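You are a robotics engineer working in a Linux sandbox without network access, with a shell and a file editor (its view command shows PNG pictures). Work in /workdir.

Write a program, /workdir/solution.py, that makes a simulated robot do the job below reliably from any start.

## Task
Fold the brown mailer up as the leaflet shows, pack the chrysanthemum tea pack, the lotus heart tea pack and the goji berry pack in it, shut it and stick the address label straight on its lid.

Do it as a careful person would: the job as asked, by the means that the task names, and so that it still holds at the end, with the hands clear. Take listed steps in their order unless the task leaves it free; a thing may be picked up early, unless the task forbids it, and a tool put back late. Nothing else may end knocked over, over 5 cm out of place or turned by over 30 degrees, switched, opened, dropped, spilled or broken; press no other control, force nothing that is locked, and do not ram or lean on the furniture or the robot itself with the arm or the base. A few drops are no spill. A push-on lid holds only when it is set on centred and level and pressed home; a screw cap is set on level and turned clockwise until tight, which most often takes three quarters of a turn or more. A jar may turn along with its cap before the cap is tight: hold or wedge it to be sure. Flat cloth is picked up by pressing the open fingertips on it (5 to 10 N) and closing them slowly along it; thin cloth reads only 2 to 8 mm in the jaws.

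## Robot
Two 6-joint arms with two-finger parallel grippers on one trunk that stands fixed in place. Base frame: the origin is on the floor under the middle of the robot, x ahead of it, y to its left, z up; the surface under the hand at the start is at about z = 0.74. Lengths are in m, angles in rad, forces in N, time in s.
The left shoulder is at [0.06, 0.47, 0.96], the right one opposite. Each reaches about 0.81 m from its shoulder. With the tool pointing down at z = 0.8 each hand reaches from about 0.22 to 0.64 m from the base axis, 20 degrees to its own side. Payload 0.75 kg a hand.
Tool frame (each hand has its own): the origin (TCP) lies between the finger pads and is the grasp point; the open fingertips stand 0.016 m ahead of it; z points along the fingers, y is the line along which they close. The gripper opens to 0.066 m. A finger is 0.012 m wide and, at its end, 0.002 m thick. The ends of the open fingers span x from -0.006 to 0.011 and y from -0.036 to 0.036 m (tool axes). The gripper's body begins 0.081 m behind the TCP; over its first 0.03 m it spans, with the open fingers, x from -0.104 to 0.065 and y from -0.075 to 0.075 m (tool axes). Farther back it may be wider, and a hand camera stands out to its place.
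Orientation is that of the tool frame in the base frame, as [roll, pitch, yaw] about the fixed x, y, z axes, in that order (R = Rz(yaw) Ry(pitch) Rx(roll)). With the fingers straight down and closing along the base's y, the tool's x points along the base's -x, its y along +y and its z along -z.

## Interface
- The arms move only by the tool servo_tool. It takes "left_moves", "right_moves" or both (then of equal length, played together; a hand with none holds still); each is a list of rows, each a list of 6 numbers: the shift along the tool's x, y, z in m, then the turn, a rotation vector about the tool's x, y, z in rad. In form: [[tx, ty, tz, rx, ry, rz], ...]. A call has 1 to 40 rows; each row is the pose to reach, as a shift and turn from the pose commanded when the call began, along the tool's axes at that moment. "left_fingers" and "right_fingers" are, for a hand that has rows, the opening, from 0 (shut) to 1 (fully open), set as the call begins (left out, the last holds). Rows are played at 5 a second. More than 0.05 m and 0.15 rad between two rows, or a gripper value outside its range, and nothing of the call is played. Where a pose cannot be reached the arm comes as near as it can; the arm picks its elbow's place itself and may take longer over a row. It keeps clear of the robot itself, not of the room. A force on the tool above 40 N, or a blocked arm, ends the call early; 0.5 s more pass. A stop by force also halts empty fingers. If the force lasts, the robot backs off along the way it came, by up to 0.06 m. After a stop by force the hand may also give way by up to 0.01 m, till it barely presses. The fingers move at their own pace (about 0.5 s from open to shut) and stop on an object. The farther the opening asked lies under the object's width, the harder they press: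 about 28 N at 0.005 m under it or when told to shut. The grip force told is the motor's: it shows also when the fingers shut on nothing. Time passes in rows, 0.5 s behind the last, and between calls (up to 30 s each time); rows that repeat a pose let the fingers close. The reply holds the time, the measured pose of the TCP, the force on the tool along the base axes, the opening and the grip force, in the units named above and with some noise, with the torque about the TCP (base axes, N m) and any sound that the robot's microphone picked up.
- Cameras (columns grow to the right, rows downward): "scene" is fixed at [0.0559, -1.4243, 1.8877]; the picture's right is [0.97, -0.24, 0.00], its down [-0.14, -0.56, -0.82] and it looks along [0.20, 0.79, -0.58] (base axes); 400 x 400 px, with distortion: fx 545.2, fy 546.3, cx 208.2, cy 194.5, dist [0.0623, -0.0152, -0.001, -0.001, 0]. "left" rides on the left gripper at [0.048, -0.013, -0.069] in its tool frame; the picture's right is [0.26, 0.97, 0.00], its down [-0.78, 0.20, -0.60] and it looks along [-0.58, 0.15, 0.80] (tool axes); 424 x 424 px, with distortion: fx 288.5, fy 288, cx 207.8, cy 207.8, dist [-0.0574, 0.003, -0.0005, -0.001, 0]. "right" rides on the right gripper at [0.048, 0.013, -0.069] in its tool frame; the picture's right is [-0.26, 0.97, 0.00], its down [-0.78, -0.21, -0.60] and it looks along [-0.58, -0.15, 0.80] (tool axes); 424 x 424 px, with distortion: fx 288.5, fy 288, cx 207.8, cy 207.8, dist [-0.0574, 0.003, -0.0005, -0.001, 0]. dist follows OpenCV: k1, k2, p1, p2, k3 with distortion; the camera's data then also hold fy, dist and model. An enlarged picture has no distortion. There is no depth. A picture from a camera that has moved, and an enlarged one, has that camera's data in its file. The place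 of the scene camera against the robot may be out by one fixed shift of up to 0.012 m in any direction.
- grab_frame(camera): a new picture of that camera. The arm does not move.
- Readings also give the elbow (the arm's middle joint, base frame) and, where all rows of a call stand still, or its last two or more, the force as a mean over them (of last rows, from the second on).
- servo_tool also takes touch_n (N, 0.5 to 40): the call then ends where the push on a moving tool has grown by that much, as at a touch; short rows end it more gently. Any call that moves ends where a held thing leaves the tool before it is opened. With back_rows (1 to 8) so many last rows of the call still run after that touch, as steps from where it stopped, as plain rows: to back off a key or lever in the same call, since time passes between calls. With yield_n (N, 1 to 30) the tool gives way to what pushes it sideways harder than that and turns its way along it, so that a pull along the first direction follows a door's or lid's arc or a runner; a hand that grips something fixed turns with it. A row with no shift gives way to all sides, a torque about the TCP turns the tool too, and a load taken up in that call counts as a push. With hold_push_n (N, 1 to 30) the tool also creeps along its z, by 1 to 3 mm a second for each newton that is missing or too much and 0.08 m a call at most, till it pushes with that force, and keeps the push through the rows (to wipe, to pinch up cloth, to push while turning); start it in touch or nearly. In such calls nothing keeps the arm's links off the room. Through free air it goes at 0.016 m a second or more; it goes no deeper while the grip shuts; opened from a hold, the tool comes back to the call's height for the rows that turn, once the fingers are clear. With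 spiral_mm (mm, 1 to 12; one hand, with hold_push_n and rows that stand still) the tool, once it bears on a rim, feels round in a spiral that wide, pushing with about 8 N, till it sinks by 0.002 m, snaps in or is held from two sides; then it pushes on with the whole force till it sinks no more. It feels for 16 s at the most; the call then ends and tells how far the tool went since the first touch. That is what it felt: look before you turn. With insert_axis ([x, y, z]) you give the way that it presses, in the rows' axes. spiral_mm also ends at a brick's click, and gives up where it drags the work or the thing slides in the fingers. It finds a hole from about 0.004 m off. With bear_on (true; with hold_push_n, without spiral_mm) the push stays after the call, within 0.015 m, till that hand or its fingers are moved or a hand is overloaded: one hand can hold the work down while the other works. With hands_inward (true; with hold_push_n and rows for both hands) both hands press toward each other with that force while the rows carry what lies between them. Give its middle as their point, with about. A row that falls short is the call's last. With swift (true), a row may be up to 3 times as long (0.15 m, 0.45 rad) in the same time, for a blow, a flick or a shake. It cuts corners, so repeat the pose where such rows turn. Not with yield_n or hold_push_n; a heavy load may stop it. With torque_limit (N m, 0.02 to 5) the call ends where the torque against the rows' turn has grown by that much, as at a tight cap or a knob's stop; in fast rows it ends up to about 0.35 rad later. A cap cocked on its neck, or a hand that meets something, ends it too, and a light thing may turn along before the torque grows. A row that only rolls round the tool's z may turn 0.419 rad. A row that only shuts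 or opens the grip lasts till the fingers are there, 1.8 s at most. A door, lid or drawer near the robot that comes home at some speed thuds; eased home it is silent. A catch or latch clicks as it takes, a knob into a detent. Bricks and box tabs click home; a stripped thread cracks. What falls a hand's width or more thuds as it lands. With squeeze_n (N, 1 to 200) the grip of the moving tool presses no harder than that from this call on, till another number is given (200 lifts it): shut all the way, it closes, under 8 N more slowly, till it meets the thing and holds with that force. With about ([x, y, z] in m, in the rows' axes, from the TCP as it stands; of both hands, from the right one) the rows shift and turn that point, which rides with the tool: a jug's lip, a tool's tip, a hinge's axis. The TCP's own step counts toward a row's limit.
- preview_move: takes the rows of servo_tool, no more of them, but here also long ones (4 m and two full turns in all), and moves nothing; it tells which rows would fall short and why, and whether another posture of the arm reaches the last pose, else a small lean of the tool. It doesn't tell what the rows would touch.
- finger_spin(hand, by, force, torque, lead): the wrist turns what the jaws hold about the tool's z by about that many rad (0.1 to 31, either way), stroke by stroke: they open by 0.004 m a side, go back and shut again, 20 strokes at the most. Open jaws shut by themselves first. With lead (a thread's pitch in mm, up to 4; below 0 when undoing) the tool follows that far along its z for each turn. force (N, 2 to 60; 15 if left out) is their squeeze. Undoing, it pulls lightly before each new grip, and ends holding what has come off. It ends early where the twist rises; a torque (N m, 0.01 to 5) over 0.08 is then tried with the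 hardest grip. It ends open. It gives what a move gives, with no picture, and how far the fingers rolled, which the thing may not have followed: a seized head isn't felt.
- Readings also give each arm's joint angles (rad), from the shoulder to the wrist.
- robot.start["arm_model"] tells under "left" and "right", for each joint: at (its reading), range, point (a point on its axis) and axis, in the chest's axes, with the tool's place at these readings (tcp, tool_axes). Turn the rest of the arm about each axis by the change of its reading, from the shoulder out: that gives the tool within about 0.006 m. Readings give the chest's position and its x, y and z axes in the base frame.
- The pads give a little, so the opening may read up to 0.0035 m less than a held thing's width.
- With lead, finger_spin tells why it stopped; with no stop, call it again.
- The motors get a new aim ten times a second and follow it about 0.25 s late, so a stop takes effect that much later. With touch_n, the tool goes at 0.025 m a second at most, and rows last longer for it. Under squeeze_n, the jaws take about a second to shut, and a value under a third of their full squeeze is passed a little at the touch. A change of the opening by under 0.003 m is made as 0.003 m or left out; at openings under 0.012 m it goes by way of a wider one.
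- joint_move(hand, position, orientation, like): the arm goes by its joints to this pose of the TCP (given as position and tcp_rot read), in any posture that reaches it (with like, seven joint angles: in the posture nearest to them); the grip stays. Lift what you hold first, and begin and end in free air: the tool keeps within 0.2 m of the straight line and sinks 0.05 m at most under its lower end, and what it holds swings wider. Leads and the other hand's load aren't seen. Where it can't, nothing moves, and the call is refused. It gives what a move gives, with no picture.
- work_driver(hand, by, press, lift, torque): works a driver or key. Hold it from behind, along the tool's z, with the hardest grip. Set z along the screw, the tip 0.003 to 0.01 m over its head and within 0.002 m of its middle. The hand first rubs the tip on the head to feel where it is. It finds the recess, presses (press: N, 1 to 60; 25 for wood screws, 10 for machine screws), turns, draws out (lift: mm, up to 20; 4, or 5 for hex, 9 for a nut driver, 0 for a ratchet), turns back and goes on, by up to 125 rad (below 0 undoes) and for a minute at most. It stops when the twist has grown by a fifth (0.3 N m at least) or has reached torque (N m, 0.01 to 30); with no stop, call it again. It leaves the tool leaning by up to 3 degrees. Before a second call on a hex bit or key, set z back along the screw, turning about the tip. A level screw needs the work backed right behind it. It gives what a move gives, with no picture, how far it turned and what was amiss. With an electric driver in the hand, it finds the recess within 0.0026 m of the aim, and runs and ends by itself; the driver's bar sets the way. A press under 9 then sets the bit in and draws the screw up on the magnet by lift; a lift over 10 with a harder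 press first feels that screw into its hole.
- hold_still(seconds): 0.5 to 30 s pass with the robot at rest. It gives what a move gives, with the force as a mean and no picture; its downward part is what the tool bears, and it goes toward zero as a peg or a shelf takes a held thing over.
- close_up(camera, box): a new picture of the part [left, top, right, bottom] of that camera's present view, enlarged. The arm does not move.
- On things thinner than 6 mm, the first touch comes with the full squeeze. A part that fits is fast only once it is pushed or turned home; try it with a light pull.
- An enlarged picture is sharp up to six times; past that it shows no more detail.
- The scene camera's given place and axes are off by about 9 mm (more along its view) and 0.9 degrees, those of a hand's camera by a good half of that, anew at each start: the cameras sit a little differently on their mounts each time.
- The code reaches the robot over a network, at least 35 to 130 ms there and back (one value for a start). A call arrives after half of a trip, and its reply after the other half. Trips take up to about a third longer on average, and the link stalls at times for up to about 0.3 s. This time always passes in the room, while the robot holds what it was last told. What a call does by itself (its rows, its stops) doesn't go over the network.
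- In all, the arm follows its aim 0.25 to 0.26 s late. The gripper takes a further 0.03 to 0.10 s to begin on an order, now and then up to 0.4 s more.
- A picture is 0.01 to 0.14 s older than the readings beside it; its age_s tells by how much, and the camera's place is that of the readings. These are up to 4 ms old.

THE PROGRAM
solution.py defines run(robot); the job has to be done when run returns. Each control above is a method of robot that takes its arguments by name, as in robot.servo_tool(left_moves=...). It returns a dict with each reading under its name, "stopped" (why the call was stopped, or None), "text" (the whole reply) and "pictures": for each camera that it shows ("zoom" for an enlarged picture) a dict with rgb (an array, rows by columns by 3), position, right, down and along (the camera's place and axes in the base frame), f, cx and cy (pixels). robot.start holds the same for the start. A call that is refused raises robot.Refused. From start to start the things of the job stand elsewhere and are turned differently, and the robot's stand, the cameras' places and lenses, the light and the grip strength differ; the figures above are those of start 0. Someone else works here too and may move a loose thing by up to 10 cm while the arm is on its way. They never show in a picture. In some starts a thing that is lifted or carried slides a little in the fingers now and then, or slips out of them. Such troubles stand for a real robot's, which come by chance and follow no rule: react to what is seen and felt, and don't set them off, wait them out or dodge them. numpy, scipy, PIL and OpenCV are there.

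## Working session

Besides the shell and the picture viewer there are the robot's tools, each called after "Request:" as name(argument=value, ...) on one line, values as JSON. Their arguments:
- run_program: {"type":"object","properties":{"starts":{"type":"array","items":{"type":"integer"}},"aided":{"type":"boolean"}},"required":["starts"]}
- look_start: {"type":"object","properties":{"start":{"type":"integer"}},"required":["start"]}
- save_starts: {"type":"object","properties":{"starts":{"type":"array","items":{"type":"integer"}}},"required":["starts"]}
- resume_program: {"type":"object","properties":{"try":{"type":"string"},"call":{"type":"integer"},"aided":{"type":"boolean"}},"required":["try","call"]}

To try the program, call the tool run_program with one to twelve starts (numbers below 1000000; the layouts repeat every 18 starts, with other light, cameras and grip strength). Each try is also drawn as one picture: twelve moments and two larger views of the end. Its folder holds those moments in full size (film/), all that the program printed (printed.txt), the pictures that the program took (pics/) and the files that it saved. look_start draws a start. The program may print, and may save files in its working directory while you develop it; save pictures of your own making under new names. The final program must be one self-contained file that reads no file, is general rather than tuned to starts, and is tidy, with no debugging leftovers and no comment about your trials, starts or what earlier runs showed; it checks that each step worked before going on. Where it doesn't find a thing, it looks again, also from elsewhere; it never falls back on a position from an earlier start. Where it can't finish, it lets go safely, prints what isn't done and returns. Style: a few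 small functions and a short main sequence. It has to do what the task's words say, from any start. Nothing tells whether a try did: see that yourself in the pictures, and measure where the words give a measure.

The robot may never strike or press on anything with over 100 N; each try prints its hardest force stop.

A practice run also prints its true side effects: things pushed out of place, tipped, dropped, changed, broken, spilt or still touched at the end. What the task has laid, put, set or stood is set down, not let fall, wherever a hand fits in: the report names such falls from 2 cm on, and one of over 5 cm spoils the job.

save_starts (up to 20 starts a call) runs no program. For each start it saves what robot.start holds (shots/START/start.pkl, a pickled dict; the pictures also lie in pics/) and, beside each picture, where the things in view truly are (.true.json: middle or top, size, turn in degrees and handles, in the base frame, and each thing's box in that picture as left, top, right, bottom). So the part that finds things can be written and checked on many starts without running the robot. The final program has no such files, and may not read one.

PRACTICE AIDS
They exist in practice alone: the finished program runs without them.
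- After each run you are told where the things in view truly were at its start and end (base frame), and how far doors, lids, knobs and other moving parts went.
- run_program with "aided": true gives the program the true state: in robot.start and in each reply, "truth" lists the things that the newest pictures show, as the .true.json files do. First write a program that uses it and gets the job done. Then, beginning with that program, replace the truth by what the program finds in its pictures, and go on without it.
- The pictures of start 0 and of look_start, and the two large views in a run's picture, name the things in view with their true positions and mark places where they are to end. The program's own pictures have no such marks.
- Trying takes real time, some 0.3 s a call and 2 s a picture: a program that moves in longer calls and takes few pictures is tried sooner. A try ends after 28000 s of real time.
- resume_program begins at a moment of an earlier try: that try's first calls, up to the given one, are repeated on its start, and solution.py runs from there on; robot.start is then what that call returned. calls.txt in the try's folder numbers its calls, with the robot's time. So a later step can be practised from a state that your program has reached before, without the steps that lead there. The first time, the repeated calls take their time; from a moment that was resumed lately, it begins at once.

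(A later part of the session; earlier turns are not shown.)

```bash
cd /workdir && cat src/e_fold.py
```

```text
# ---------------------------------------------------------------- holding, sliding and trying again
# Moves at the mailer are written for the left hand and the left side; Arm.at mirrors them for the right.

def back_off(rig):
    """Lets go and draws both hands back along their fingers and up."""
    for arm in rig.arms:
        arm.holding = False
        for _ in range(2):
            with contextlib.suppress(Trouble):
                arm.go(arm.goal(), arm.goal(), opening=arm.opening() + 10, squeeze_n=200)
                if arm.goal()[2, 3] < TABLE + 0.19:
                    arm.go(arm.goal() @ pose(origin=-0.06 * UP))
                    arm.rise(max(0.02, TABLE + 0.15 - arm.goal()[2, 3]))
                break


def achieve(box, what, action, check, tries=3):
    """Does the action, which is told how often it was done before, until the check passes."""
    for attempt in range(tries):
        try:
            action(attempt)
        except Trouble as trouble:
            print(f'{what}: {trouble}')
            back_off(box.rig)
        if check():
            return
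    raise Trouble(f'could not {what}')


def creases_within(box, limits, *arms):
    """Looks at the named creases and tells whether each lies within its limits. limits: name -> (guesses, low, high)."""
    box.look(*arms, guesses={name: guesses for name, (guesses, _, _) in limits.items()})
    return all(low <= box[name] <= high for name, (_, low, high) in limits.items())


def hold_down(box, arm, place, lean_u, lean_v, azimuth, force, opening=0):
    """Holds the mailer down with the fingertips, on a flat panel or on a wall's top, unless the hand does so already."""
    on_wall = place[2] > 20

    def holds():
        tip = apply(inv(box.place) @ arm.actual(), TIP) * [1000, 1000 * arm.side, 1000]
        return arm.push.any() and (abs(tip - place) < [14, 5 if on_wall else 14, 8]).all()

    for _ in range(3):
        if holds():
            return
        if arm.push.any():
            arm.rise(0.06)
        goal = arm.at(box.place, place, lean_u, lean_v, azimuth)
        box.fly_in(arm, shifted(goal, arm.way_in(box.place, [-0.1, lean_v * on_wall, 1]) * (0.11 - place[2] / 1000)), opening)
        arm.touch_down(goal, force)
        box.look(arm.other)
    if not holds():
        raise Trouble('the mailer could not be held down')


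def tipped_back(place, angle):
    """The mailer's frame when it is tipped up about its back crease."""
    return place @ pose(origin=0.06 * U) @ pose(turn(V, radians(angle))) @ pose(origin=-0.06 * U)


def leave(box, arm):
    arm.rise()
    box.park(arm)


def slide(box, goal):
    """Slides the blank over the table with a fingertip on each side flap."""
    rig, start = box.rig, box.place
    u, v = (35, 150) if box['back'] < 15 else (0, 170)

    def tip(arm, place, z):
        return arm.at(place, [u, v, z], 0.1, 0.1, 180)

    rig.fly({arm: [tip(arm, start, 110)] for arm in rig.arms}, opening=0)
    for arm in rig.arms:
        arm.touch_down(tip(arm, start, 3), 13)
    lags = {arm: arm.miss() for arm in rig.arms}
    pulls = {arm: arm.push + 3 * unit(tip(arm, goal, 5)[:3, 3] - tip(arm, start, 5)[:3, 3]) for arm in rig.arms}
    rig.go({arm: [(tip(arm, place, 5), pulls[arm]) for place in between(start, goal, 0.005, 0.03)] for arm in rig.arms})
    box.place = goal
    for _ in range(3):
        rig.go({arm: [(arm.goal(), arm.push + 700 * (arm.miss() - lags[arm]) * [1, 1, 0])] for arm in rig.arms})
    rig.go({arm: [tip(arm, goal, 12), tip(arm, goal, 110)] for arm in rig.arms})


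def move_blank(box, x, y):
    """Brings the blank, square to the robot, to this place."""
    def there():
        return norm(box.look()[:2, 3] - [x, y]) < 0.012 and abs(yaw_of(box.place)) < 4

    if not there():
        achieve(box, 'slide the blank into place', lambda _: slide(box, on_table(x, y)), there, 5)


# ---------------------------------------------------------------- front and back walls

FRONT_HOLD = ([30, 20, 3], 0, 0.55, -90)


def on_wing_edge(box, arm, angle, shift):
    """The outer fingertip at the cut edge of the lid's wing, with the back wall raised by this angle."""
    edge = spot({'back': angle, 'lid': box['lid']}, 'lid', 226.5, 102.5)
    return arm.at(box.place, edge + shift, 0.114, 0.415, 110.7, np.array([0.008, 0.025, TIP[2]]))


def prise(box, arm, drift):
    """One stroke that lifts the lid: the finger presses on the wing's edge and goes up along its arc.

    It drifts along the edge by so many mm as it starts. Tells whether it kept its hold at the outset; if it slips off
    later, the bend that is left lets it go deeper on the next stroke.
    """
    start, out = max(0, box['back']), heading(20.2)
    inward, along = arm.way_in(box.place, -out), np.cross(UP, out)
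    sink = -min(12, 167 * radians(start)) * ([0.114, 0.415, 1] + 0.1 * out)

    def finger(angle, shift=0):
        return on_wing_edge(box, arm, angle, sink + shift + drift * along * np.clip((angle - start) / 12, 0, 1))

    def lifting(angle):
        force = np.interp(angle, [30, 60, 80], [7.5, 3.7, 1.5])
        return finger(angle), arm.way_in(box.place @ pose(turn(V, -radians(angle))), 2 * UP - force * out)

    arm.go(finger(start, 9 * out + 40 * UP - sink), finger(start, 7 * out + 8 * UP))
    arm.trim()
    for again in (False, True):
        arm.go(finger(start, 5 * out), (finger(start, 5 * out), -2 * UP), (finger(start), -2 * UP),
               (finger(start), 7.5 * inward - 2 * UP), step=0.003)
        short = 1000 * arm.miss() @ inward
        if abs(short) < 1 or again:
            break
        sink = sink + np.clip(short, -4, 4) * out
    arm.go(*[lifting(start + more) for more in (0.3, 0.6, 1, 1.5, 2.2, 3, 7, 11, 15)], step=0.006)
    if start < 6 and arm.miss() @ inward < -0.007:
        return False
    arm.go(*[lifting(angle) for angle in np.linspace(start + 15, 98, 11)[1:]], step=0.012)
    box.rig.wait(2)
    arm.go(finger(70), finger(70, 20 * UP - sink), finger(0, 8 * out + 175 * UP))
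    return True


def lift_lid(box, arm, x, y):
    """Raises the back wall with the lid far enough for a finger to get behind it."""
    def strokes(_):
        if not arm.other.push.any():
            move_blank(box, x, y)
        hold_down(box, arm.other, [-45, 15, 3], 0.08, 0.6, 90, 20)
        arm.fly(on_wing_edge(box, arm, max(0, box['back']), [8, 90, 100]), opening=50)
        for drift in (0, 3, -2, 6):
            if prise(box, arm, drift):
                break
        arm.go(shifted(arm.goal(), arm.way_in(box.place, [-0.05, 0.12, max(0, TABLE + 0.15 - arm.goal()[2, 3])])))
        box.know({'lid': 0}, 1)

    box.know({'back': 0}, 4)
    achieve(box, 'lift the lid', strokes, lambda: creases_within(box, {'back': (range(0, 64, 4), 36, 90)}, arm), 12)
    leave(box, arm.other)


def overfold_front(box, arm, top):
    """Reaches under the raised front wall and folds it well past upright, so that it springs back to upright."""
    point, start = np.array([0.008, 0, TIP[2]]), box['front']

    def behind_edge(angle, depth, clear=0):
        return arm.at(box.place, spot({'front': angle}, 'front', -124, 40) - depth * np.array([0.22, 0.45, 1]) - clear * U, 0, 0.45, 0, point)

    def on_face(angle, radius):
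        return arm.at(box.place, spot({'front': angle}, 'front', -59 - radius, 35), -0.25, 0.35, 0, point)

    def normal(angle):
        return (box.place @ folded({'front': angle})['front'])[:3, 2]

    arm.fly(behind_edge(start, -40, 12), opening=0)
    arm.go(behind_edge(start, 20, 6))
    arm.go(*[(behind_edge(angle, np.interp(angle, [start, 100], [20, 10])), 4 * normal(angle)) for angle in np.linspace(start, 100, 6)],
           *[(on_face(angle, 55), force * normal(angle)) for angle, force in ((120, 5), (top - 8, 6), (top, 8))], step=0.008)
    arm.crease(normal(top))
    arm.go(on_face(130, 55), on_face(110, 60), on_face(90, 70), on_face(90, 110))


def lift_front(box, arm, goal):
    """One hand tips the blank by its raised lid. The other takes the front wall, bends it up and sets the blank at the goal."""
    tipper, start, tilt = arm.other, box.place, box['back'] - 2

    def on_lid(angle, z=3):
        return tipper.at(start, spot({'back': angle}, 'back', 139, 35, z), -0.15, 0.45, -90)

    def jaws(place, tilt, slope, radius):
        wall = tipped_back(place, tilt) @ folded({'front': slope - tilt})['front']
        return shifted(tool_at(wall, [-59 - radius, 25 * arm.side, 1.5], [1, -0.25 * arm.side, 0], arm.side * V), 0.003 * UP)

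    slope = max(62, tilt + box['front'] + 10)
    tipper.fly(shifted(on_lid(tilt), 0.07 * UP), opening=0)
    tipper.go(on_lid(tilt, 15), *[on_lid(angle) for angle in np.linspace(tilt, 3, 4)], step=0.012)
    before = shifted(jaws(start, tilt, slope, 25), 0.055 * (tipped_back(start, tilt + box['front'])[:3, :3] @ -U))
    arm.fly(before @ pose(origin=-0.03 * UP), before, opening=FULL_OPENING)
    arm.go(before, jaws(start, tilt, slope, 25))
    arm.take_card()
    tipper.go(shifted(on_lid(3), 0.02 * UP), tipper.at(start, [85, 120, 130], 0, 0.5, -90))
    arm.go(*[jaws(place, *key, 25) for place, key in zip(between(start, goal, 1, 4, 5), np.linspace([tilt, slope], [0, 100], 6)[1:])], step=0.012)
    box.place = goal
    box.rig.wait(2)
    arm.go(jaws(goal, 0, 85, 25))
    tipper.touch_down(tipper.at(goal, *FRONT_HOLD), 27)
    arm.grip(FULL_OPENING)
    arm.rise(0.07)


def fold_front(box, arm, x, y):
    def lift(_):
        if arm.other.push.any():
            leave(box, arm.other)
        lift_front(box, arm, on_table(x, y))

    def overfold(attempt):
        hold_down(box, arm.other, *FRONT_HOLD, 27)
        overfold_front(box, arm, 145 + 3 * attempt)
        box.know({'front': 82, 'left front ear': -12, 'right front ear': -12}, 6)

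    achieve(box, 'lift the front wall', lift, lambda: creases_within(box, {'front': (range(0, 74, 4), 30, 95)}, arm))
    achieve(box, 'fold the front wall', overfold, lambda: creases_within(box, {'front': (range(24, 104, 4), 70, 110)}, arm))
    leave(box, arm.other)


def overfold_back(box, arm, top):
    """Reaches under the lid's wing and folds the back wall well past upright."""
    def under_wing(depth, clear):
        edge = spot({'back': box['back'], 'lid': box['lid']}, 'lid', 226.5 + clear, 102.5)
        return arm.at(box.place, edge - depth * np.array([0, 0.55, 1]), 0, 0.55, -90)

    def behind(angle, radius, v, z, lean_u, lean_v):
        return arm.at(box.place, spot({'back': angle}, 'back', 59 + radius, v, z), lean_u, lean_v, -90)

    def normal(angle):
        return (box.place @ folded({'back': angle})['back'])[:3, 2]

    keys = [(60, 150, 108, -14, 0.3, 0.55), (80, 150, 105, -8, 0.7, 0.55), (95, 150, 98, -2, 0.85, 0.55), (110, 130, 80, -1, 0.85, 0.5),
            (125, 100, 55, -1, 0.7, 0.4), (136, 70, 30, -1, 0.5, 0.3), (top, 57, 20, -1, 0.3, 0.3)]
    arm.fly(arm.at(box.place, [80, 230, 230], 0, 0.55, -90), under_wing(-30, 14), opening=0)
    arm.go(under_wing(0, 18), under_wing(25, 22), under_wing(25, 10))
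    arm.go(*[(behind(*key), normal(key[0]) * (500 if key[0] > 140 else 300) / key[1]) for key in keys if key[0] > box['back']], step=0.012)
    arm.crease(normal(top))
    arm.go(*[behind(*key) for key in ((140, 55, 20, -1, 0.3, 0.3), (125, 55, 50, -1, 0.7, 0.4), (100, 60, 80, -3, 0.85, 0.55),
                                      (80, 90, 150, -20, 0.7, 0.7), (80, 150, 220, -20, 0.5, 0.7))])


def fold_back(box, arm, x, y):
    def fold(attempt):
        move_blank(box, x, y)
        hold_down(box, arm.other, [0, 190, 3], 0, 0.45, -90, 27, FULL_OPENING)
        overfold_back(box, arm, 153 + 4 * attempt)
        box.know({'left back ear': -15, 'right back ear': -15}, 6)
        arm.other.rise()

    achieve(box, 'fold the back wall', fold, lambda: creases_within(box, {'back': (range(30, 104, 4), 87, 110), 'lid': ((-5, 5), -30, 30)}), 4)


# ---------------------------------------------------------------- ears and side walls

def on_front_wall(box, arm, z):
    return arm.at(box.place, [-59, 40, z], 0, 0.45, -90)


def clamp(box, arm):
    """Takes the front wall between the jaws and presses the mailer down by it, unless the hand does so already."""
    if not arm.push.any():
        lean = spot({'front': box['front']}, 'front', -124, 0)[0] + 59
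        box.fly_in(arm, shifted(on_front_wall(box, arm, 110), lean / 1000 * U), 44)
        arm.go(shifted(on_front_wall(box, arm, 62), lean / 1000 * U), on_front_wall(box, arm, 35))
        arm.take_card()
        arm.go((arm.goal(), -4 * UP))
        arm.bear(15)
        box.know({'front': 90}, 3)
        box.look(arm.other)


def unclamp(box, arm):
    arm.go(arm.goal())
    arm.grip(20)
    leave(box, arm)


def fold_front_ear(box, arm, top):
    """Pushes the ear in from behind, then takes ear and wall between the jaws to crease it."""
    wall, start = box['front'], min(0, box[f'{arm.name} front ear']) - 15

    def finger(angle, length, height, z, y, lean_u):
        place = spot({'front': wall, 'left front ear': angle}, 'left front ear', -59 - height, 95 + length, z)
        return arm.at(box.place, place, lean_u, 0.22, -90, TIP + y / 1000 * V)

    def on_wall(height, opening):
        return arm.at(box.place, spot({'front': wall}, 'front', -59 - height, 62), 0, 0.22, -90, TIP + opening / 2000 * V)

    arm.fly(finger(start, 44, 130, -2, 22, -0.12), opening=44)
    arm.go(finger(start, 44, 24, -2, 22, -0.12))
    arm.go(*[finger(*key, 22, -0.12) for key in ((0, 44, 24, -2), (30, 42, 22, -3), (60, 40, 24, -5), (100, 40, 28, -5))], step=0.01)
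    box.rig.wait(2)
    arm.go(finger(70, 44, 40, -5, 22, -0.12), finger(50, 48, 90, -5, 22, -0.12))
    arm.go(finger(22, 44, 90, -3, -33, 0), finger(22, 44, 38, -3, -33, 0), opening=FULL_OPENING)
    arm.go(*[finger(*key, -33, 0) for key in ((60, 42, 38, -5), (90, 40, 38, -5), (130, 40, 38, -4))], step=0.01)
    gap = 40 * np.sin(radians(top)) + 3
    arm.go(*[on_wall(38, gap)] * 3, opening=gap)
    box.rig.wait(4)
    arm.go(on_wall(38, 44), on_wall(110, 44), opening=FULL_OPENING)


def fold_back_ear(box, arm, top):
    """Pushes the ear in from behind, low down, with the hand leaning far out."""
    wall, start = box['back'], min(-5, box[f'{arm.name} back ear']) - 16
    away = arm.way_in(box.place, [0, 0.04, 0.06])

    def finger(angle, length, height):
        place = spot({'back': wall, 'left back ear': angle}, 'left back ear', 59 + height, 95 + length, -4)
        return arm.at(box.place, place, np.interp(angle, [-25, 30, 90, 155], [0, -0.1, -0.2, -0.45]),
                      np.interp(angle, [30, 90], [1.45, 1.1]), np.interp(angle, [60, 155], [0, 20]))

    arm.fly(shifted(finger(start, 46, 32), away + 0.06 * UP), opening=0)
    arm.go(shifted(finger(start, 46, 32), away), finger(start, 56, 44))
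    arm.trim()
    arm.go(finger(start, 49, 28))
    arm.go(*[finger(*key) for key in ((0, 47, 28), (30, 45, 28), (60, 42, 28), (90, 42, 32), (120, 42, 36), (top, 42, 38))], step=0.01)
    arm.crease(arm.way_in(box.place, folded({'back': wall, 'left back ear': top})['left back ear'][:3, 2]), 6)
    last = finger(70, 48, 60)
    arm.go(finger(120, 42, 40), finger(90, 42, 44), last, shifted(last, away + [-0.04, 0, 0.03]))


def set_back_wall(box, arm, low, high):
    """Takes the tuck flap by its side edge and tips the back wall by it, until it stays between these angles."""
    goal = (low + high) / 2

    def jaws(angle, v=62):
        flap = box.place @ folded({**box.angles, 'back': angle})['tuck']
        return tool_at(flap, [275, arm.side * v, 1.5], [-0.3, -arm.side, 0], -U)

    def tip(attempt):
        clamp(box, arm.other)
        start, beyond = box['back'], (5 + 3 * attempt) * np.sign(goal - box['back'])
        arm.fly(jaws(start, 170), opening=FULL_OPENING)
        arm.go(jaws(start))
        arm.grip(8, 2)
        arm.go(*[jaws(angle) for angle in np.linspace(start, goal + beyond, 4)[1:]], step=0.015)
        box.rig.wait(2)
        arm.go(jaws(goal), jaws(goal), jaws(goal, 170), opening=FULL_OPENING)

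    if not low <= box['back'] <= high:
        achieve(box, 'set the back wall', tip, lambda: creases_within(box, {'back': (range(55, 100, 5), low, high)}, arm))


def fold_ears(box, arm):
    def step(what, move, tops, limits):
        def action(attempt):
            clamp(box, arm.other)
            move(box, arm, tops[attempt])

        achieve(box, what, action, lambda: creases_within(box, limits, arm), len(tops))

    front, back = f'{arm.name} front ear', f'{arm.name} back ear'
    ear, wall = range(-30, 110, 5), range(55, 100, 5)
    step(f'fold the {front}', fold_front_ear, (152, 156, 160), {front: (ear, 72, 125)})
    box.know({front: box[front]}, 4)
    if box[f'{arm.other.name} outer'] < 45:
        set_back_wall(box, arm, 70, 86)
    step(f'fold the {back}', fold_back_ear, (158, 163, 168), {back: (ear, 68, 125), 'back': (wall, 40, 110)})
    box.know({back: box[back]}, 4)


def on_side_flap(outer, curl, radius, z):
    return spot({'left outer': outer, 'left top': curl / 2, 'left inner': curl / 2}, 'left inner', -5, 170.2 + radius, z)


def lift_side(box, arm):
    """The other hand tips the mailer back, so that a finger gets under the side flap and can bend it up."""
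    holder, held, push = arm.other, arm.other.goal(), arm.other.push

    def finger(place):
        return arm.at(box.place, place, 0, 0.55, 180, TIP + 0.033 * V)

    def tipped(angle):
        return tipped_back(box.place, angle) @ inv(box.place) @ held

    arm.fly(finger([-24, 246, 130]), opening=FULL_OPENING)
    holder.go(*[tipped(angle) for angle in np.linspace(0, 30, 5)])
    arm.go(finger([-24, 246, 50]), finger([-24, 244, 28]))
    arm.go(finger([-24, 220, 28]))
    box.rig.go({holder: [tipped(angle) for angle in np.linspace(30, 0, 5)] + [(held, push)],
                arm: [finger(place) for place in np.linspace([-24, 220, 28], [-20, 203, 42], 6)]})
    arm.go(*[finger(on_side_flap(angle, 15, 40, -3)) for angle in np.linspace(30, 90, 6)], step=0.015)
    box.rig.wait(3)
    arm.go(finger(on_side_flap(70, 10, 42, -3)), finger(on_side_flap(50, 10, 45, -3)), finger([-5, 200, 150]))


def wrap_side(box, arm):
    """Wraps the flap over the ears with the inner finger, so that the double wall ends up between the jaws."""
    start, curl = box[f'{arm.name} outer'], box[f'{arm.name} top'] + box[f'{arm.name} inner']

    def finger(place, opening=FULL_OPENING, lean_v=0.):
        return arm.at(box.place, place, -0.17, lean_v, 0, TIP + (opening / 2 + 1) / 1000 * V)

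    if curl < 50:
        edge = on_side_flap(start, curl, 63, 0)
        arm.fly(finger(edge + [0, 18, 50], 20, 0.15), opening=20)
        arm.go(finger(edge + [0, 18, -24], 20, 0.15))
        arm.go(*[finger(on_side_flap(angle, curl, 63, 0) + [0, 6, -22], 20, 0.15) for angle in np.linspace(start, 80, 4)], step=0.012)
        arm.go(finger(on_side_flap(90, curl, 63, 0) + [0, 6, -22], lean_v=0.15))
        arm.grip(FULL_OPENING, 2)
        keys = [(90, 30, 43, -8), (90, 60, 43, -5), (90, 90, 43, -1)]
    else:
        arm.fly(finger(on_side_flap(start, curl, 45, -1) + 60 * UP, lean_v=0.1), opening=FULL_OPENING)
        keys = [(start, curl, 45, -8), *np.linspace((start, curl, 45, -1), (90, 110, 47, -1), 4)]
    arm.go(*[finger(on_side_flap(*key), lean_v=0.1) for key in keys], step=0.012)
    for angle, radius in ((115, 48), (135, 54), (155, 58)):
        place = on_side_flap(90, angle, radius, -1)
        arm.go(*[finger(place, 104 - place[1])] * 2, step=0.012, opening=104 - place[1])


def latch_side(box, arm):
    """Pinches the double wall, rising until its tabs slip over the floor, then slides down till they click home."""
    def pinch(z):
        return arm.at(box.place, [-5, 95, z], -0.17, 0, 0)

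    for squeeze in (16, 20, 24):
        for z in range(17, 39, 3):
            arm.go(*[pinch(z)] * 5, opening=0, squeeze_n=squeeze)
            if arm.opening() < 10.5:
                break
        for force in range(6, 31, 6):
            if box.rig.clicks < 2 and arm.opening() < 13 and arm.reading('ft_force')[2] < 27:
                arm.go(*[(pinch(z - force / 2), -force * UP)] * 2, step=0.004)
        if box.rig.clicks >= 2:
            break
        arm.go(*[pinch(17)] * 4, opening=arm.opening() + 3)
    arm.go(pinch(z - 9), pinch(z - 9), pinch(90), opening=26, squeeze_n=200)


def seat_side(box, arm):
    """Presses the top of the double wall home, with the width of the fingertips across it."""
    box.fly_in(arm, arm.at(box.place, [-25, 94, 110], -0.24, 0, -90), 0)
    arm.touch_down(arm.at(box.place, [-12, 94, 68], -0.24, 0, -90), 21)
    arm.go(arm.goal(), arm.at(box.place, [-25, 94, 130], -0.24, 0, -90))


def fold_side(box, arm):
    """Folds one side's ears in and rolls its double wall over them."""
    outer, top, inner = (f'{arm.name} {panel}' for panel in ('outer', 'top', 'inner'))

    def lift(_):
        clamp(box, arm.other)
        lift_side(box, arm)
        box.know({top: 3, inner: 3}, 5)

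    def roll(_):
        clamp(box, arm.other)
        box.rig.clicks = 0
        wrap_side(box, arm)
        latch_side(box, arm)

    def locked():
        if box.rig.clicks:
            box.know({top: 82, inner: 98}, 0.3)
            return creases_within(box, {outer: ((50, 70, 90), 80, 100)}, arm)
        box.look(arm, guesses={outer: range(30, 91, 10), top: range(0, 76, 15), inner: range(10, 71, 20)})

    fold_ears(box, arm)
    achieve(box, f'lift the {arm.name} side', lift, lambda: creases_within(box, {outer: (range(0, 75, 5), 24, 90), 'back': (range(55, 100, 5), 40, 110)}, arm))
    set_back_wall(box, arm, 86, 93.5)
    achieve(box, f'roll the {arm.name} side in', roll, locked)
    achieve(box, f'press the {arm.name} side home', lambda _: seat_side(box, arm), lambda: box.rig.clicks >= 2)
    box.know({outer: 90, top: 92, inner: 87, f'{arm.name} front ear': 90, f'{arm.name} back ear': 90}, 0.3)
    box.know({'front': 90}, 0.5)
    box.know({'back': 89}, 2)


def carry_box(box, arm, y):
    """Draws the mailer to this y with the hand that clamps its front wall, unless it lies near enough."""
    x = 0.33 - 0.06 * y

    def there():
        return norm(box.place[:2, 3] - [x, y]) < 0.015 and abs(yaw_of(box.place)) < 6

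    def carry(_):
        clamp(box, arm)
        push, goal = arm.push, on_table(x, y)
        held = goal @ inv(box.place) @ arm.goal()
        arm.go(shifted(arm.goal(), 0.002 * UP), shifted(held, 0.002 * UP), (held, push), step=0.008)
        box.place = goal
        box.look(arm.other)

    if not there():
        achieve(box, 'draw the mailer into place', carry, there)


# ---------------------------------------------------------------- wings, tuck flap and shutting

def fold_wing(box, arm, top):
    """Wraps the wing round with the outer finger, from the side, and creases it between the jaws."""
    lid = box.place @ folded(box.angles)['lid']

    def finger(angle, length, z, opening=FULL_OPENING):
        place = spot({'left wing': angle}, 'left wing', 179, 87 + length, z)
        return tool_at(lid, place * [1, arm.side, 1], [-0.3, -arm.side, 0], -U, TIP - arm.side * (opening / 2 + 1) / 1000 * V)

    arm.fly(finger(-10, 140, -10), opening=FULL_OPENING)
    arm.go(finger(-10, 80, -20), finger(-10, 32, -12))
    arm.go(*[finger(*key) for key in ((0, 32, -4), (30, 36, 0), (60, 42, 2), (90, 42, 2), (120, 42, 0))], step=0.01)
    for angle, opening in ((135, 42), (top, 22 + (157 - top) * 0.7)):
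        arm.go(*[finger(angle, 42, -2, opening)] * 3, step=0.01, opening=opening)
    box.rig.wait(4)
    arm.go(*[finger(130, 46, -2, 60)] * 2, finger(100, 50, -4), finger(60, 70, -10), finger(30, 110, -10), opening=FULL_OPENING)


def fold_wings(box):
    for arm in box.rig.arms:
        def fold(attempt):
            hold_down(box, arm.other, [-15, 8, 3], -0.15, 0.12, -90, 22)
            fold_wing(box, arm, 159 + 4 * attempt)

        wing = f'{arm.name} wing'
        achieve(box, f'fold the {wing}', fold, lambda: creases_within(box, {wing: (range(0, 115, 5), 87, 115)}, arm))
        box.know({wing: box[wing]}, 2)
        leave(box, arm.other)


def fold_tuck(box, arm, top):
    """Takes the tuck flap by its side edge and turns it over."""
    def jaws(angle, v=62):
        flap = box.place @ folded({**box.angles, 'tuck': angle})['tuck']
        return tool_at(flap, [284.7, arm.side * v, 1.5], [-0.3, -arm.side, 0], U)

    start = box['tuck']
    arm.fly(jaws(start, 130), opening=36)
    arm.go(jaws(start))
    arm.take_card()
    arm.go(*[jaws(angle) for angle in np.linspace(start, top, 9)[1:]])
    box.rig.wait(3)
    arm.go(jaws(top - 15), jaws(top - 30))
    arm.go(jaws(top - 30), jaws(top - 30), jaws(top - 30, 160), opening=36)


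def push_lid(box, arm):
    """Pushes the lid forward far enough for it to stay leaning over the box."""
    def finger(angle, z):
        return arm.at(box.place, spot({'back': 90, 'lid': angle}, 'lid', 219, 10, z), np.interp(angle, [0, 60], [0.5, 0.1]), 0.55, -90)

    arm.fly(arm.at(box.place, [60, 180, 220], 0.2, 0.55, -90), shifted(finger(0, -30), arm.way_in(box.place, [0, 0.1, 0.02])), opening=0)
    arm.go(finger(0, -20))
    arm.go(*[finger(angle, -1) for angle in (0, 15, 30, 45, 57)], step=0.012)
    box.rig.wait(3)
    arm.go(finger(40, -5), finger(25, -15), arm.at(box.place, [13, 0, 190], 0, 0.3, -90))


def tuck_in(box, arm):
    """Comes down with open jaws astride the lid's front crease: one finger steers the flap, the other lowers the lid."""
    def jaws(u, z):
        return arm.at(box.place, [u + 33, 0, z], 0, 0.3, -90)

    forward = box.place[:3, 0]
    arm.go(jaws(-54, 185), opening=FULL_OPENING)
    arm.go(*[(jaws(u, z), push * forward) for u, z, push in ((-56, 150, 0), (-61, 120, 0), (-55, 102, 2), (-42, 95, 5), (-44, 85, 4),
                                                             (-49, 78, 2), (-70, 78, 0), (-95, 74, 0), (-97, 67, 0))], step=0.008)
    arm.bear(15)
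    box.rig.wait(5)


def shut(box):
    arm, holder = box.rig.arms

    def hold():
        hold_down(box, holder, [10, 94.5, 68], 0, 0.9, 180, 23)

    def fold(attempt):
        hold()
        fold_tuck(box, arm, 100 + 8 * attempt)

    def close(_):
        hold()
        push_lid(box, arm)
        tuck_in(box, arm)
        holder.go(holder.goal(), *[holder.goal() @ pose(origin=-back * UP) for back in (0.01, 0.02, 0.06)])
        arm.rise(0.06)

    box.look()
    achieve(box, 'fold the tuck flap', fold, lambda: creases_within(box, {'tuck': (range(0, 90, 5), 45, 90)}, arm))
    achieve(box, 'shut the lid', close, lambda: creases_within(box, {'lid': (range(20, 95, 5), 86, 100), 'tuck': ((55, 70, 88), 0, 120)}))
```

```bash
cd /workdir && cat src/a_motion.py src/b_model.py
```

```text
"""Folds the mailer, packs the three tea packs, shuts the lid and sticks the label on it.

Poses are 4 x 4 matrices in the base frame, in m. Points on the mailer and on other things are given in mm in the
thing's own frame: u from the front wall toward the lid, v to the left, z up. Angles of creases are in degrees.
"""
import contextlib
import copy
import itertools

import cv2
import numpy as np
from numpy import degrees, radians
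from numpy.linalg import inv, norm
from scipy.spatial.transform import Rotation

TABLE = 0.74
U, V, UP = np.eye(3)
NO_PUSH = np.zeros(3)
TIP = np.array([0.003, 0, 0.0155])
FULL_OPENING = 66


class Trouble(Exception):
    """A move or a step did not go as planned."""


# ---------------------------------------------------------------- geometry

def turn(axis, angle):
    return cv2.Rodrigues(np.asarray(axis, float) * angle)[0]


def pose(axes=np.eye(3), origin=(0, 0, 0)):
    matrix = np.eye(4)
    matrix[:3, :3], matrix[:3, 3] = axes, origin
    return matrix


def from_twist(twist):
    return pose(turn(twist[3:], 1), twist[:3])


def to_twist(matrix):
    return np.r_[matrix[:3, 3], Rotation.from_matrix(matrix[:3, :3]).as_rotvec()]


def apply(matrix, points):
    return np.asarray(points) @ matrix[:3, :3].T + matrix[:3, 3]


def unit(vector):
    return np.asarray(vector, float) / norm(vector)


def shifted(matrix, shift):
    return pose(origin=shift) @ matrix


def on_table(x, y, yaw=0):
    return pose(turn(UP, radians(yaw)), [x, y, TABLE])


def yaw_of(matrix):
    return degrees(np.arctan2(matrix[1, 0], matrix[0, 0]))


def heading(azimuth, dip=0):
    azimuth, dip = radians([azimuth, dip])
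    return np.array([np.cos(azimuth) * np.cos(dip), np.sin(azimuth) * np.cos(dip), -np.sin(dip)])


def tool_axes(along, across):
    """Tool axes with z along the given way and x as near as can be to across."""
    z = unit(along)
    x = unit(across - z * np.dot(across, z))
    return np.column_stack([x, np.cross(z, x), z])


def tool_at(frame, place, along, across, point=TIP):
    """The tool pose that puts a point of the tool on a place (mm) of a frame."""
    axes = tool_axes(along, across)
    return frame @ pose(axes, np.array(place) / 1000 - axes @ point)


def between(start, end, step=0.025, angle=0.12, count=1):
    """At least count evenly spaced poses after start, up to end."""
    rotation, shift = to_twist(inv(start) @ end)[3:], end[:3, 3] - start[:3, 3]
    count = int(np.ceil(max(count, norm(shift) / step, norm(rotation) / angle)))
    return [pose(start[:3, :3] @ turn(rotation, t), start[:3, 3] + shift * t) for t in np.arange(1, count + 1) / count]


# ---------------------------------------------------------------- arms

JOINT_RANGE = np.array([[-3.054, -1.815, 0.035, -3.054, -1.8326, -3.054], [3.054, 1.2217, 3.1067, 3.054, 2.199, 3.054]])
JOINT_STIFFNESS = np.array([160, 260, 400, 70, 110, 20])
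UPPER_ARM, FOREARM, HAND = np.array([0.0595, 0, 0.3]), 0.3, 0.1998


class Arm:
    """One arm: its kinematics, a model of its soft joints, and moves given as true poses of the tool.

    A goal is a pose, or a pair of a pose and the force (N, base axes) with which the fingertip is to push there.
    """

    def __init__(self, rig, name, side):
        self.rig, self.name, self.side = rig, name, side
        self.shoulder = np.array([0.06, side * 0.47, 0.96])
        self.offsets, self.bias = np.zeros(6), np.zeros(6)
        axes = [[0.256 * side, -0.7758, -0.5767], [0.9667, 0.2055 * side, 0.1525 * side], [0, -0.5966, 0.8026]]
        self.mount = pose(Rotation.from_matrix(axes).as_matrix(), [0.0478, -0.0127 * side, -0.0696])
        self.holding = False
        self.settle()

    def chain(self, q):
        """The tool's pose, the elbow and the wrist at these joint angles."""
        upper = turn(UP, -self.side * q[0]) @ turn(V, q[1])
        fore = upper @ turn(V, q[2])
        axes = fore @ turn(UP, -self.side * q[3]) @ turn(V, q[4]) @ turn(UP, -self.side * q[5])
        elbow = self.shoulder + upper @ UPPER_ARM
        wrist = elbow + FOREARM * fore[:, 2]
        return pose(axes, wrist + HAND * axes[:, 2]), elbow, wrist

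    def forward(self, q):
        return self.chain(q)[0]

    def inverse(self, goal, near=None):
        """Joint angles for a tool pose: those nearest to near, or else with the wrist bent the usual way."""
        wrist = goal[:3, 3] - HAND * goal[:3, 2] - self.shoulder
        upper, crook = norm(UPPER_ARM), np.arctan2(UPPER_ARM[0], UPPER_ARM[2])
        cosine = (wrist @ wrist - upper ** 2 - FOREARM ** 2) / (2 * upper * FOREARM)
        if abs(cosine) > 1:
            raise Trouble(f'out of the {self.name} arm\'s reach')
        waist, bend = np.arctan2(wrist[1], wrist[0]), np.arccos(cosine)
        rise = np.arctan2(norm(wrist[:2]), wrist[2]) - np.arctan2(FOREARM * np.sin(bend), upper + FOREARM * cosine)
        rest = (turn(UP, waist) @ turn(V, rise + bend)).T @ goal[:3, :3]
        signs = np.array([-self.side, 1, 1, -self.side, 1, -self.side])
        both = [signs * [waist, rise - crook, bend + crook, np.arctan2(k * rest[1, 2], k * rest[0, 2]),
                         k * np.arccos(np.clip(rest[2, 2], -1, 1)), np.arctan2(k * rest[2, 1], -k * rest[2, 0])]
                for k in (1, -1)]
        if near is None:
            return both[0]
        return min((near + (q - near + np.pi) % (2 * np.pi) - np.pi for q in both), key=lambda q: abs(q - near).sum())

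    def room(self, q):
        """How far (rad) these joint angles are from the nearest end of a joint's range."""
        return min((q - self.offsets - JOINT_RANGE[0]).min(), (JOINT_RANGE[1] - q + self.offsets).min())

    def ease_of(self, goal):
        """How far (rad) a pose is from the joints' ends and from a straight wrist; below 0 if out of reach."""
        try:
            q = self.inverse(goal)
        except Trouble:
            return -1
        return min(self.room(q), q[4])

    def jacobian(self, q):
        tip = apply(self.forward(q), TIP)
        return np.array([apply(self.forward(q + 1e-6 * step), TIP) - tip for step in np.eye(6)]).T / 1e-6

    def slack(self, q):
        """By how much (rad) each joint trails its command through friction, and by how much it sags."""
        tool, elbow, wrist = self.chain(q)
        masses = 0.6 * elbow + 0.375 * (elbow + wrist) + 0.9 * (wrist + 0.1 * tool[:3, 2]) - 2.25 * self.shoulder
        load = 9.81 * masses @ turn(UP, -self.side * q[0])[:, 0]
        return np.array([2.5, 7 + 1.6 * load, 7, 2.5, 3.5, 2.5]) / 1000, np.array([0, 4.5 + 2.4 * load, 5.5, -2.3, 0, 0]) / 1000

    def reading(self, what):
        return np.array(self.rig.reply[f'{self.name}_{what}'])

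    def read_pose(self):
        return pose(Rotation.from_euler('xyz', self.reading('tcp_rot')).as_matrix(), self.reading('position'))

    def joints(self):
        """The joint angles as read, refined by the finer reading of the tool's pose."""
        coarse = np.delete(self.reading('joint angles'), 2)
        try:
            fine = self.inverse(self.read_pose(), coarse)
        except Trouble:
            return coarse
        return fine if abs(fine - coarse).max() < 0.02 else coarse

    def actual(self):
        return self.forward(self.joints() + self.offsets)

    def goal(self):
        return self.forward(self.aim + self.offsets)

    def miss(self):
        return apply(self.goal(), TIP) - apply(self.actual(), TIP)

    def opening(self):
        return 1000 * float(self.reading('width'))

    def at(self, frame, place, lean_u, lean_v, azimuth, point=TIP):
        """The tool on a place with its body leaning by these slopes; all is mirrored for the right arm."""
        mirror = np.array([1, self.side, 1])
        return tool_at(frame, place * mirror, [-lean_u, -lean_v, -1] * mirror, heading(azimuth) * mirror, point * mirror)

    def way_in(self, frame, vector):
        """A direction given in a frame, mirrored for the right arm, in base axes."""
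        return frame[:3, :3] @ (vector * np.array([1, self.side, 1]))

    def settle(self):
        """Makes the commanded pose equal to the pose as read, so that later rows start from a known pose."""
        position, angles = self.reading('position').round(4), self.reading('tcp_rot').round(3)
        self.command = pose(Rotation.from_euler('xyz', angles).as_matrix(), position)
        self.aim = self.joints() + self.slack(self.joints())[1]
        self.way, self.push, self.settled = np.zeros(6), NO_PUSH, False
        with contextlib.suppress(Trouble):
            self.rig.call('joint_move', hand=self.name, position=position.tolist(), orientation=angles.tolist())
            self.settled = True

    def commands(self, path):
        """For each pair of joint angles and push: the pose to command, and the arm's state once it is there."""
        aim, way, push, rows = self.aim, self.way, self.push, []
        for q, force in path:
            give = self.jacobian(q).T / JOINT_STIFFNESS[:, None]
            q = q - self.offsets
            way = np.clip(way + (q - aim + 0.15 * give @ (force - push)) / 0.003, -1, 1)
            aim, push = q, force
            friction, sag = self.slack(q)
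            rows.append((self.forward(q + give @ push + friction * way - sag + self.bias), aim, way, push))
        return rows

    def reaching(self, goal, near=None):
        """Joint angles for a pose. If it lies too far out, the tool leans toward the shoulder about its tip."""
        tip = apply(goal, TIP)
        axis = unit(np.cross(goal[:3, 2], tip - self.shoulder))
        for lean in np.arange(0, 0.3, 0.01):
            axes = turn(axis, lean) @ goal[:3, :3]
            with contextlib.suppress(Trouble):
                q = self.inverse(pose(axes, tip - axes @ TIP), near)
                if q[1] - self.offsets[1] < JOINT_RANGE[1, 1] - 0.05 and q[2] > 0.3:
                    return q
        raise Trouble(f'out of the {self.name} arm\'s reach')

    def checked(self, q):
        """The joint angles with the wrist's roll kept a little inside its range, if they are within reach."""
        roll = np.clip(q[5], JOINT_RANGE[0, 5] + 0.05, JOINT_RANGE[1, 5] - 0.05)
        if abs(roll - q[5]) > 0.4 or self.room(np.r_[q[:5], 0]) < 0:
            raise Trouble(f'beyond a joint\'s range in the {self.name} arm')
        return np.r_[q[:5], roll]

    def line(self, goals, step=0.025):
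        """The path that runs straight through the goals."""
        start, q, push, path = self.goal(), self.aim + self.offsets, self.push, []
        for goal in goals:
            end, force = goal if isinstance(goal, tuple) else (goal, NO_PUSH)
            poses = between(start, end, step, count=max(1, norm(force - push) / 6))
            for i, middle in enumerate(poses, 1):
                q = self.checked(self.reaching(middle, q))
                path.append((q, push + (force - push) * i / len(poses)))
            start, push = end, force
        return path

    def swing(self, goals):
        """The path on which the joints turn evenly from goal to goal."""
        start, path, shares = self.aim + self.offsets, [], np.linspace(0, 1, 41)
        for goal in goals:
            end = self.reaching(goal)
            end = self.checked(np.r_[end[:5], (end[5] + 3) % (2 * np.pi) - 3])
            poses = [self.forward(start + (end - start) * t) for t in shares]
            steps = np.array([to_twist(inv(a) @ b) for a, b in zip(poses, poses[1:])])
            rows = np.r_[0, np.maximum(norm(steps[:, :3], axis=1) / 0.04, norm(steps[:, 3:], axis=1) / 0.135).cumsum()]
            marks = np.linspace(0, rows[-1], int(rows[-1]) + 2)[1:]
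            path += [(start + (end - start) * t, NO_PUSH) for t in np.interp(marks, rows, shares)]
            start = end
        return path

    def go(self, *goals, step=0.025, **options):
        self.rig.go({self: goals}, step, **options)

    def fly(self, *goals, **options):
        self.rig.fly({self: goals}, **options)

    def grip(self, opening, rows=3, **options):
        self.go(*[(self.goal(), self.push)] * rows, opening=opening, **options)

    def take_card(self):
        self.grip(0, 4, squeeze_n=200)
        if not 0.9 < self.opening() < 5:
            raise Trouble('the jaws did not shut on the card')

    def learn(self, gain):
        error = np.clip(self.aim - self.joints() - 0.002 * self.way, -0.01, 0.01)
        self.bias = np.clip(self.bias + gain * error, -0.012, 0.012)

    def trim(self):
        """In free air, takes out what is left between the goal and the place reached."""
        for _ in range(2):
            if norm(self.miss()) < 0.002:
                return
            error = self.aim - self.joints()
            self.learn(0.7 * (self.way * np.sign(error) > 0.9))
            self.way = np.where(abs(error) > 0.003, np.sign(error), self.way)
            self.go((self.goal(), self.push))

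    def rise(self, height=0.1):
        self.go(shifted(self.goal(), 0.008 * UP), shifted(self.goal(), height * UP))

    def bear(self, force):
        """Presses down until the force reads as asked, or as hard as the arm will so near the robot's body."""
        for _ in range(6):
            short, goal, push = force - self.reading('ft_force')[2], self.goal(), self.push
            if abs(short) < 3:
                return
            try:
                self.go((goal, push - np.clip(0.7 * short, -8, 10) * UP))
            except Trouble:
                return self.go((goal, push))

    def touch_down(self, goal, force):
        """Comes down on the surface at the goal and presses on it."""
        self.go(shifted(goal, 0.012 * UP))
        self.go(shifted(goal, 0.002 * UP), (shifted(goal, 0.002 * UP), -min(6, force / 2) * UP), step=0.006)
        self.bear(force)

    def crease(self, normal, rounds=8):
        """Keeps the fingertip on its goal against a crease that slowly gives, with 27 N at most."""
        for _ in range(rounds):
            more = min(np.clip(800 * self.miss() @ normal, -4, 4), 27 + self.reading('ft_force') @ normal)
            self.go((self.goal(), self.push + more * normal))


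class Rig:
    """The robot with its two arms."""

    def __init__(self, robot):
        self.robot, self.reply, self.clicks = robot, robot.start, 0
        self.arms = self.left, self.right = Arm(self, 'left', 1), Arm(self, 'right', -1)
        self.left.other, self.right.other = self.right, self.left

    def call(self, name, **arguments):
        try:
            reply = getattr(self.robot, name)(**arguments)
        except self.robot.Refused as refusal:
            raise Trouble(f'{name} was refused: {refusal}') from None
        if 'left_position' in reply:
            self.reply = reply
        self.clicks += str(reply.get('heard')).count('click')
        return reply

    def wait(self, seconds):
        self.call('hold_still', seconds=seconds)

    def go(self, goals, step=0.025, **options):
        self.play({arm: arm.line(poses, step) for arm, poses in goals.items()}, **options)

    def fly(self, goals, **options):
        for arm in goals:
            if not arm.settled:
                arm.settle()
        paths = {arm: arm.swing(poses) for arm, poses in goals.items()}
        self.play(paths, **options)
        for arm, path in paths.items():
            arm.learn(0.3 * (abs(path[-1][0] - path[-3:][0][0]) > 0.01))

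    def play(self, paths, opening=None, **options):
        """Plays the arms' paths together; the opening (mm) is set as they begin."""
        length = max(map(len, paths.values()))
        plans = {arm: arm.commands(path + path[-1:] * (length - len(path))) for arm, path in paths.items()}
        if opening is not None:
            options.update({f'{arm.name}_fingers': min(1, opening / FULL_OPENING) for arm in paths})
        rows, last = [], {arm: arm.command for arm in paths}
        for i in range(length):
            count = max(len(between(last[arm], plans[arm][i][0], 0.048, 0.145)) for arm in paths)
            parts = [between(last[arm], plans[arm][i][0], 1, 4, count) for arm in paths]
            rows += [(i, dict(zip(paths, poses))) for poses in zip(*parts)]
            last = rows[-1][1]
        for first in range(0, len(rows), 40):
            part = rows[first:first + 40]
            moves = {f'{arm.name}_moves': [to_twist(inv(arm.command) @ row[arm]).tolist() for _, row in part] for arm in paths}
            reply = self.call('servo_tool', **moves, **options)
            for arm in paths:
                arm.command = part[-1][1][arm]
                _, arm.aim, arm.way, arm.push = plans[arm][part[-1][0]]
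            stop = reply['stopped'] or ('out of reach' in reply['text'] and 'a pose was out of reach')
            if stop:
                for arm in paths:
                    arm.settle()
                if 'left the tool' not in stop or any(arm.holding for arm in paths):
                    raise Trouble(stop)
                done = part[min(int(stop.split('row ')[1].split()[0]), len(part)) - 1][0]
                return self.play({arm: path[min(done, len(path) - 1):] for arm, path in paths.items()}, **options)


# ---------------------------------------------------------------- the mailer's shape

def mailer_panels():
    """For each panel of the flat blank: its parent, a point of its crease, the way out from it, and its outline."""
    def mirrored(half):
        return half + [(u, -v) for u, v in half[::-1]]

    panels = {
        'base': (None, None, None, mirrored([(-59, 98.2), (59, 98.2)])),
        'front': ('base', (-59, 0), (-1, 0), mirrored([(-113, 0.1), (-115, 6.5), (-119, 10), (-124, 11), (-124, 95), (-59, 95)])),
        'back': ('base', (59, 0), (1, 0), mirrored([(59, 95), (124, 95)])),
        'lid': ('back', (124, 0), (1, 0), mirrored([(124, 87), (238.7, 87)])),
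        'tuck': ('lid', (238.7, 0), (1, 0), mirrored([(238.7, 82.5), (275, 82.5), (282.3, 81), (290.4, 75.8), (295, 69), (297.3, 60)])),
    }
    ear = [(62.6, 95), (62.6, 146), (66.5, 150), (106, 150), (120.3, 124.3), (122, 95)]
    wing = [(126.5, 87), (128.2, 96.5), (131.7, 105), (138, 114), (148, 124.3), (162, 135), (174.6, 142.8), (211.7, 142.8), (232, 87)]
    for side, name in ((1, 'left'), (-1, 'right')):
        for panel, parent, crease, outline in (
                ('front ear', 'front', 95, [(-u, v) for u, v in ear[::-1]]),
                ('back ear', 'back', 95, ear),
                ('wing', 'lid', 87, wing),
                ('outer', 'base', 98.2, [(-60.4, 98.2), (-60.4, 163.4), (60.4, 163.4), (60.4, 98.2)]),
                ('top', f'{name} outer', 163.4, [(-56.4, 163.4), (-56.1, 170.2), (56.1, 170.2), (56.4, 163.4)]),
                ('inner', f'{name} top', 170.2, [(-56.1, 170.2), (-53.3, 233.5), (53.3, 233.5), (56.1, 170.2)])):
            panels[f'{name} {panel}'] = (parent, (0, side * crease), (0, side), [(u, side * v) for u, v in outline[::side]])
    return panels


PANELS = mailer_panels()
NAMES = list(PANELS)
CARD = 0.003


def crease_line(name):
    """A point (m) and the axis of a panel's crease in the flat blank."""
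    _, point, out, _ = PANELS[name]
    return np.array([point[0] / 1000, point[1] / 1000, CARD / 2]), np.array([out[1], -out[0], 0.])


def folded(angles):
    """For each panel, the transform from the flat blank to its place at these crease angles."""
    frames = {'base': np.eye(4)}
    for name in NAMES[1:]:
        point, axis = crease_line(name)
        axes = turn(axis, radians(angles.get(name, 0)))
        frames[name] = frames[PANELS[name][0]] @ pose(axes, point - axes @ point)
    return frames


def spot(angles, panel, u, v, z=0):
    """Where a point of the flat blank lies when it is folded to these angles."""
    return apply(folded(angles)[panel], np.array([u, v, z]) / 1000) * 1000


def carries(name, panel):
    """Whether the panel moves when the crease of that name is folded."""
    return panel is not None and (panel == name or carries(name, PANELS[panel][0]))


def panel_map():
    """The number of the panel at each mm of the flat blank, which lies round the middle of this picture."""
    picture = np.full((640, 640), -1, np.int16)
    for i, name in enumerate(NAMES):
        cv2.fillPoly(picture, [np.int32((np.array(PANELS[name][3]) + 320) * 8)], i, shift=3)
    return picture


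PANEL_MAP = panel_map()


def panel_at(points):
    cells = np.clip(np.nan_to_num(points[..., :2]) * 1000 + 320.5, 0, 639).astype(int)
    return PANEL_MAP[cells[..., 1], cells[..., 0]]


def outline_points(outline, spacing):
    """Evenly spaced points (m) on a clockwise outline (mm), and the way out at each."""
    points, outward = [], []
    corners = np.c_[np.array(outline, float), np.zeros(len(outline))]
    for start, end in zip(corners, np.roll(corners, -1, 0)):
        count = int(round(norm(end - start) / spacing))
        points += [(start + (end - start) * (i + 0.5) / count) / 1000 for i in range(count)]
        outward += [np.cross(UP, unit(end - start))] * count
    return np.array(points), np.array(outward)


def mailer_edges():
    """Points on the panels' edges, the way out, the panel, and the panel whose crease it is (0 at a cut edge)."""
    edges = []
    for i, name in enumerate(NAMES):
        points, outward = outline_points(PANELS[name][3], 5)
        for point, out, beyond in zip(points, outward, panel_at(points + 0.002 * outward)):
            joined = beyond >= 0 and (PANELS[NAMES[beyond]][0] == name or PANELS[name][0] == NAMES[beyond])
            edges.append((point, out, i, max(i, beyond) if joined else 0))
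    return [np.array(column) for column in zip(*edges)]


EDGE_POINT, EDGE_OUT, EDGE_PANEL, EDGE_CREASE = mailer_edges()
CARRIES = np.array([[carries(name, panel) for name in NAMES[1:]] for panel in NAMES])
```

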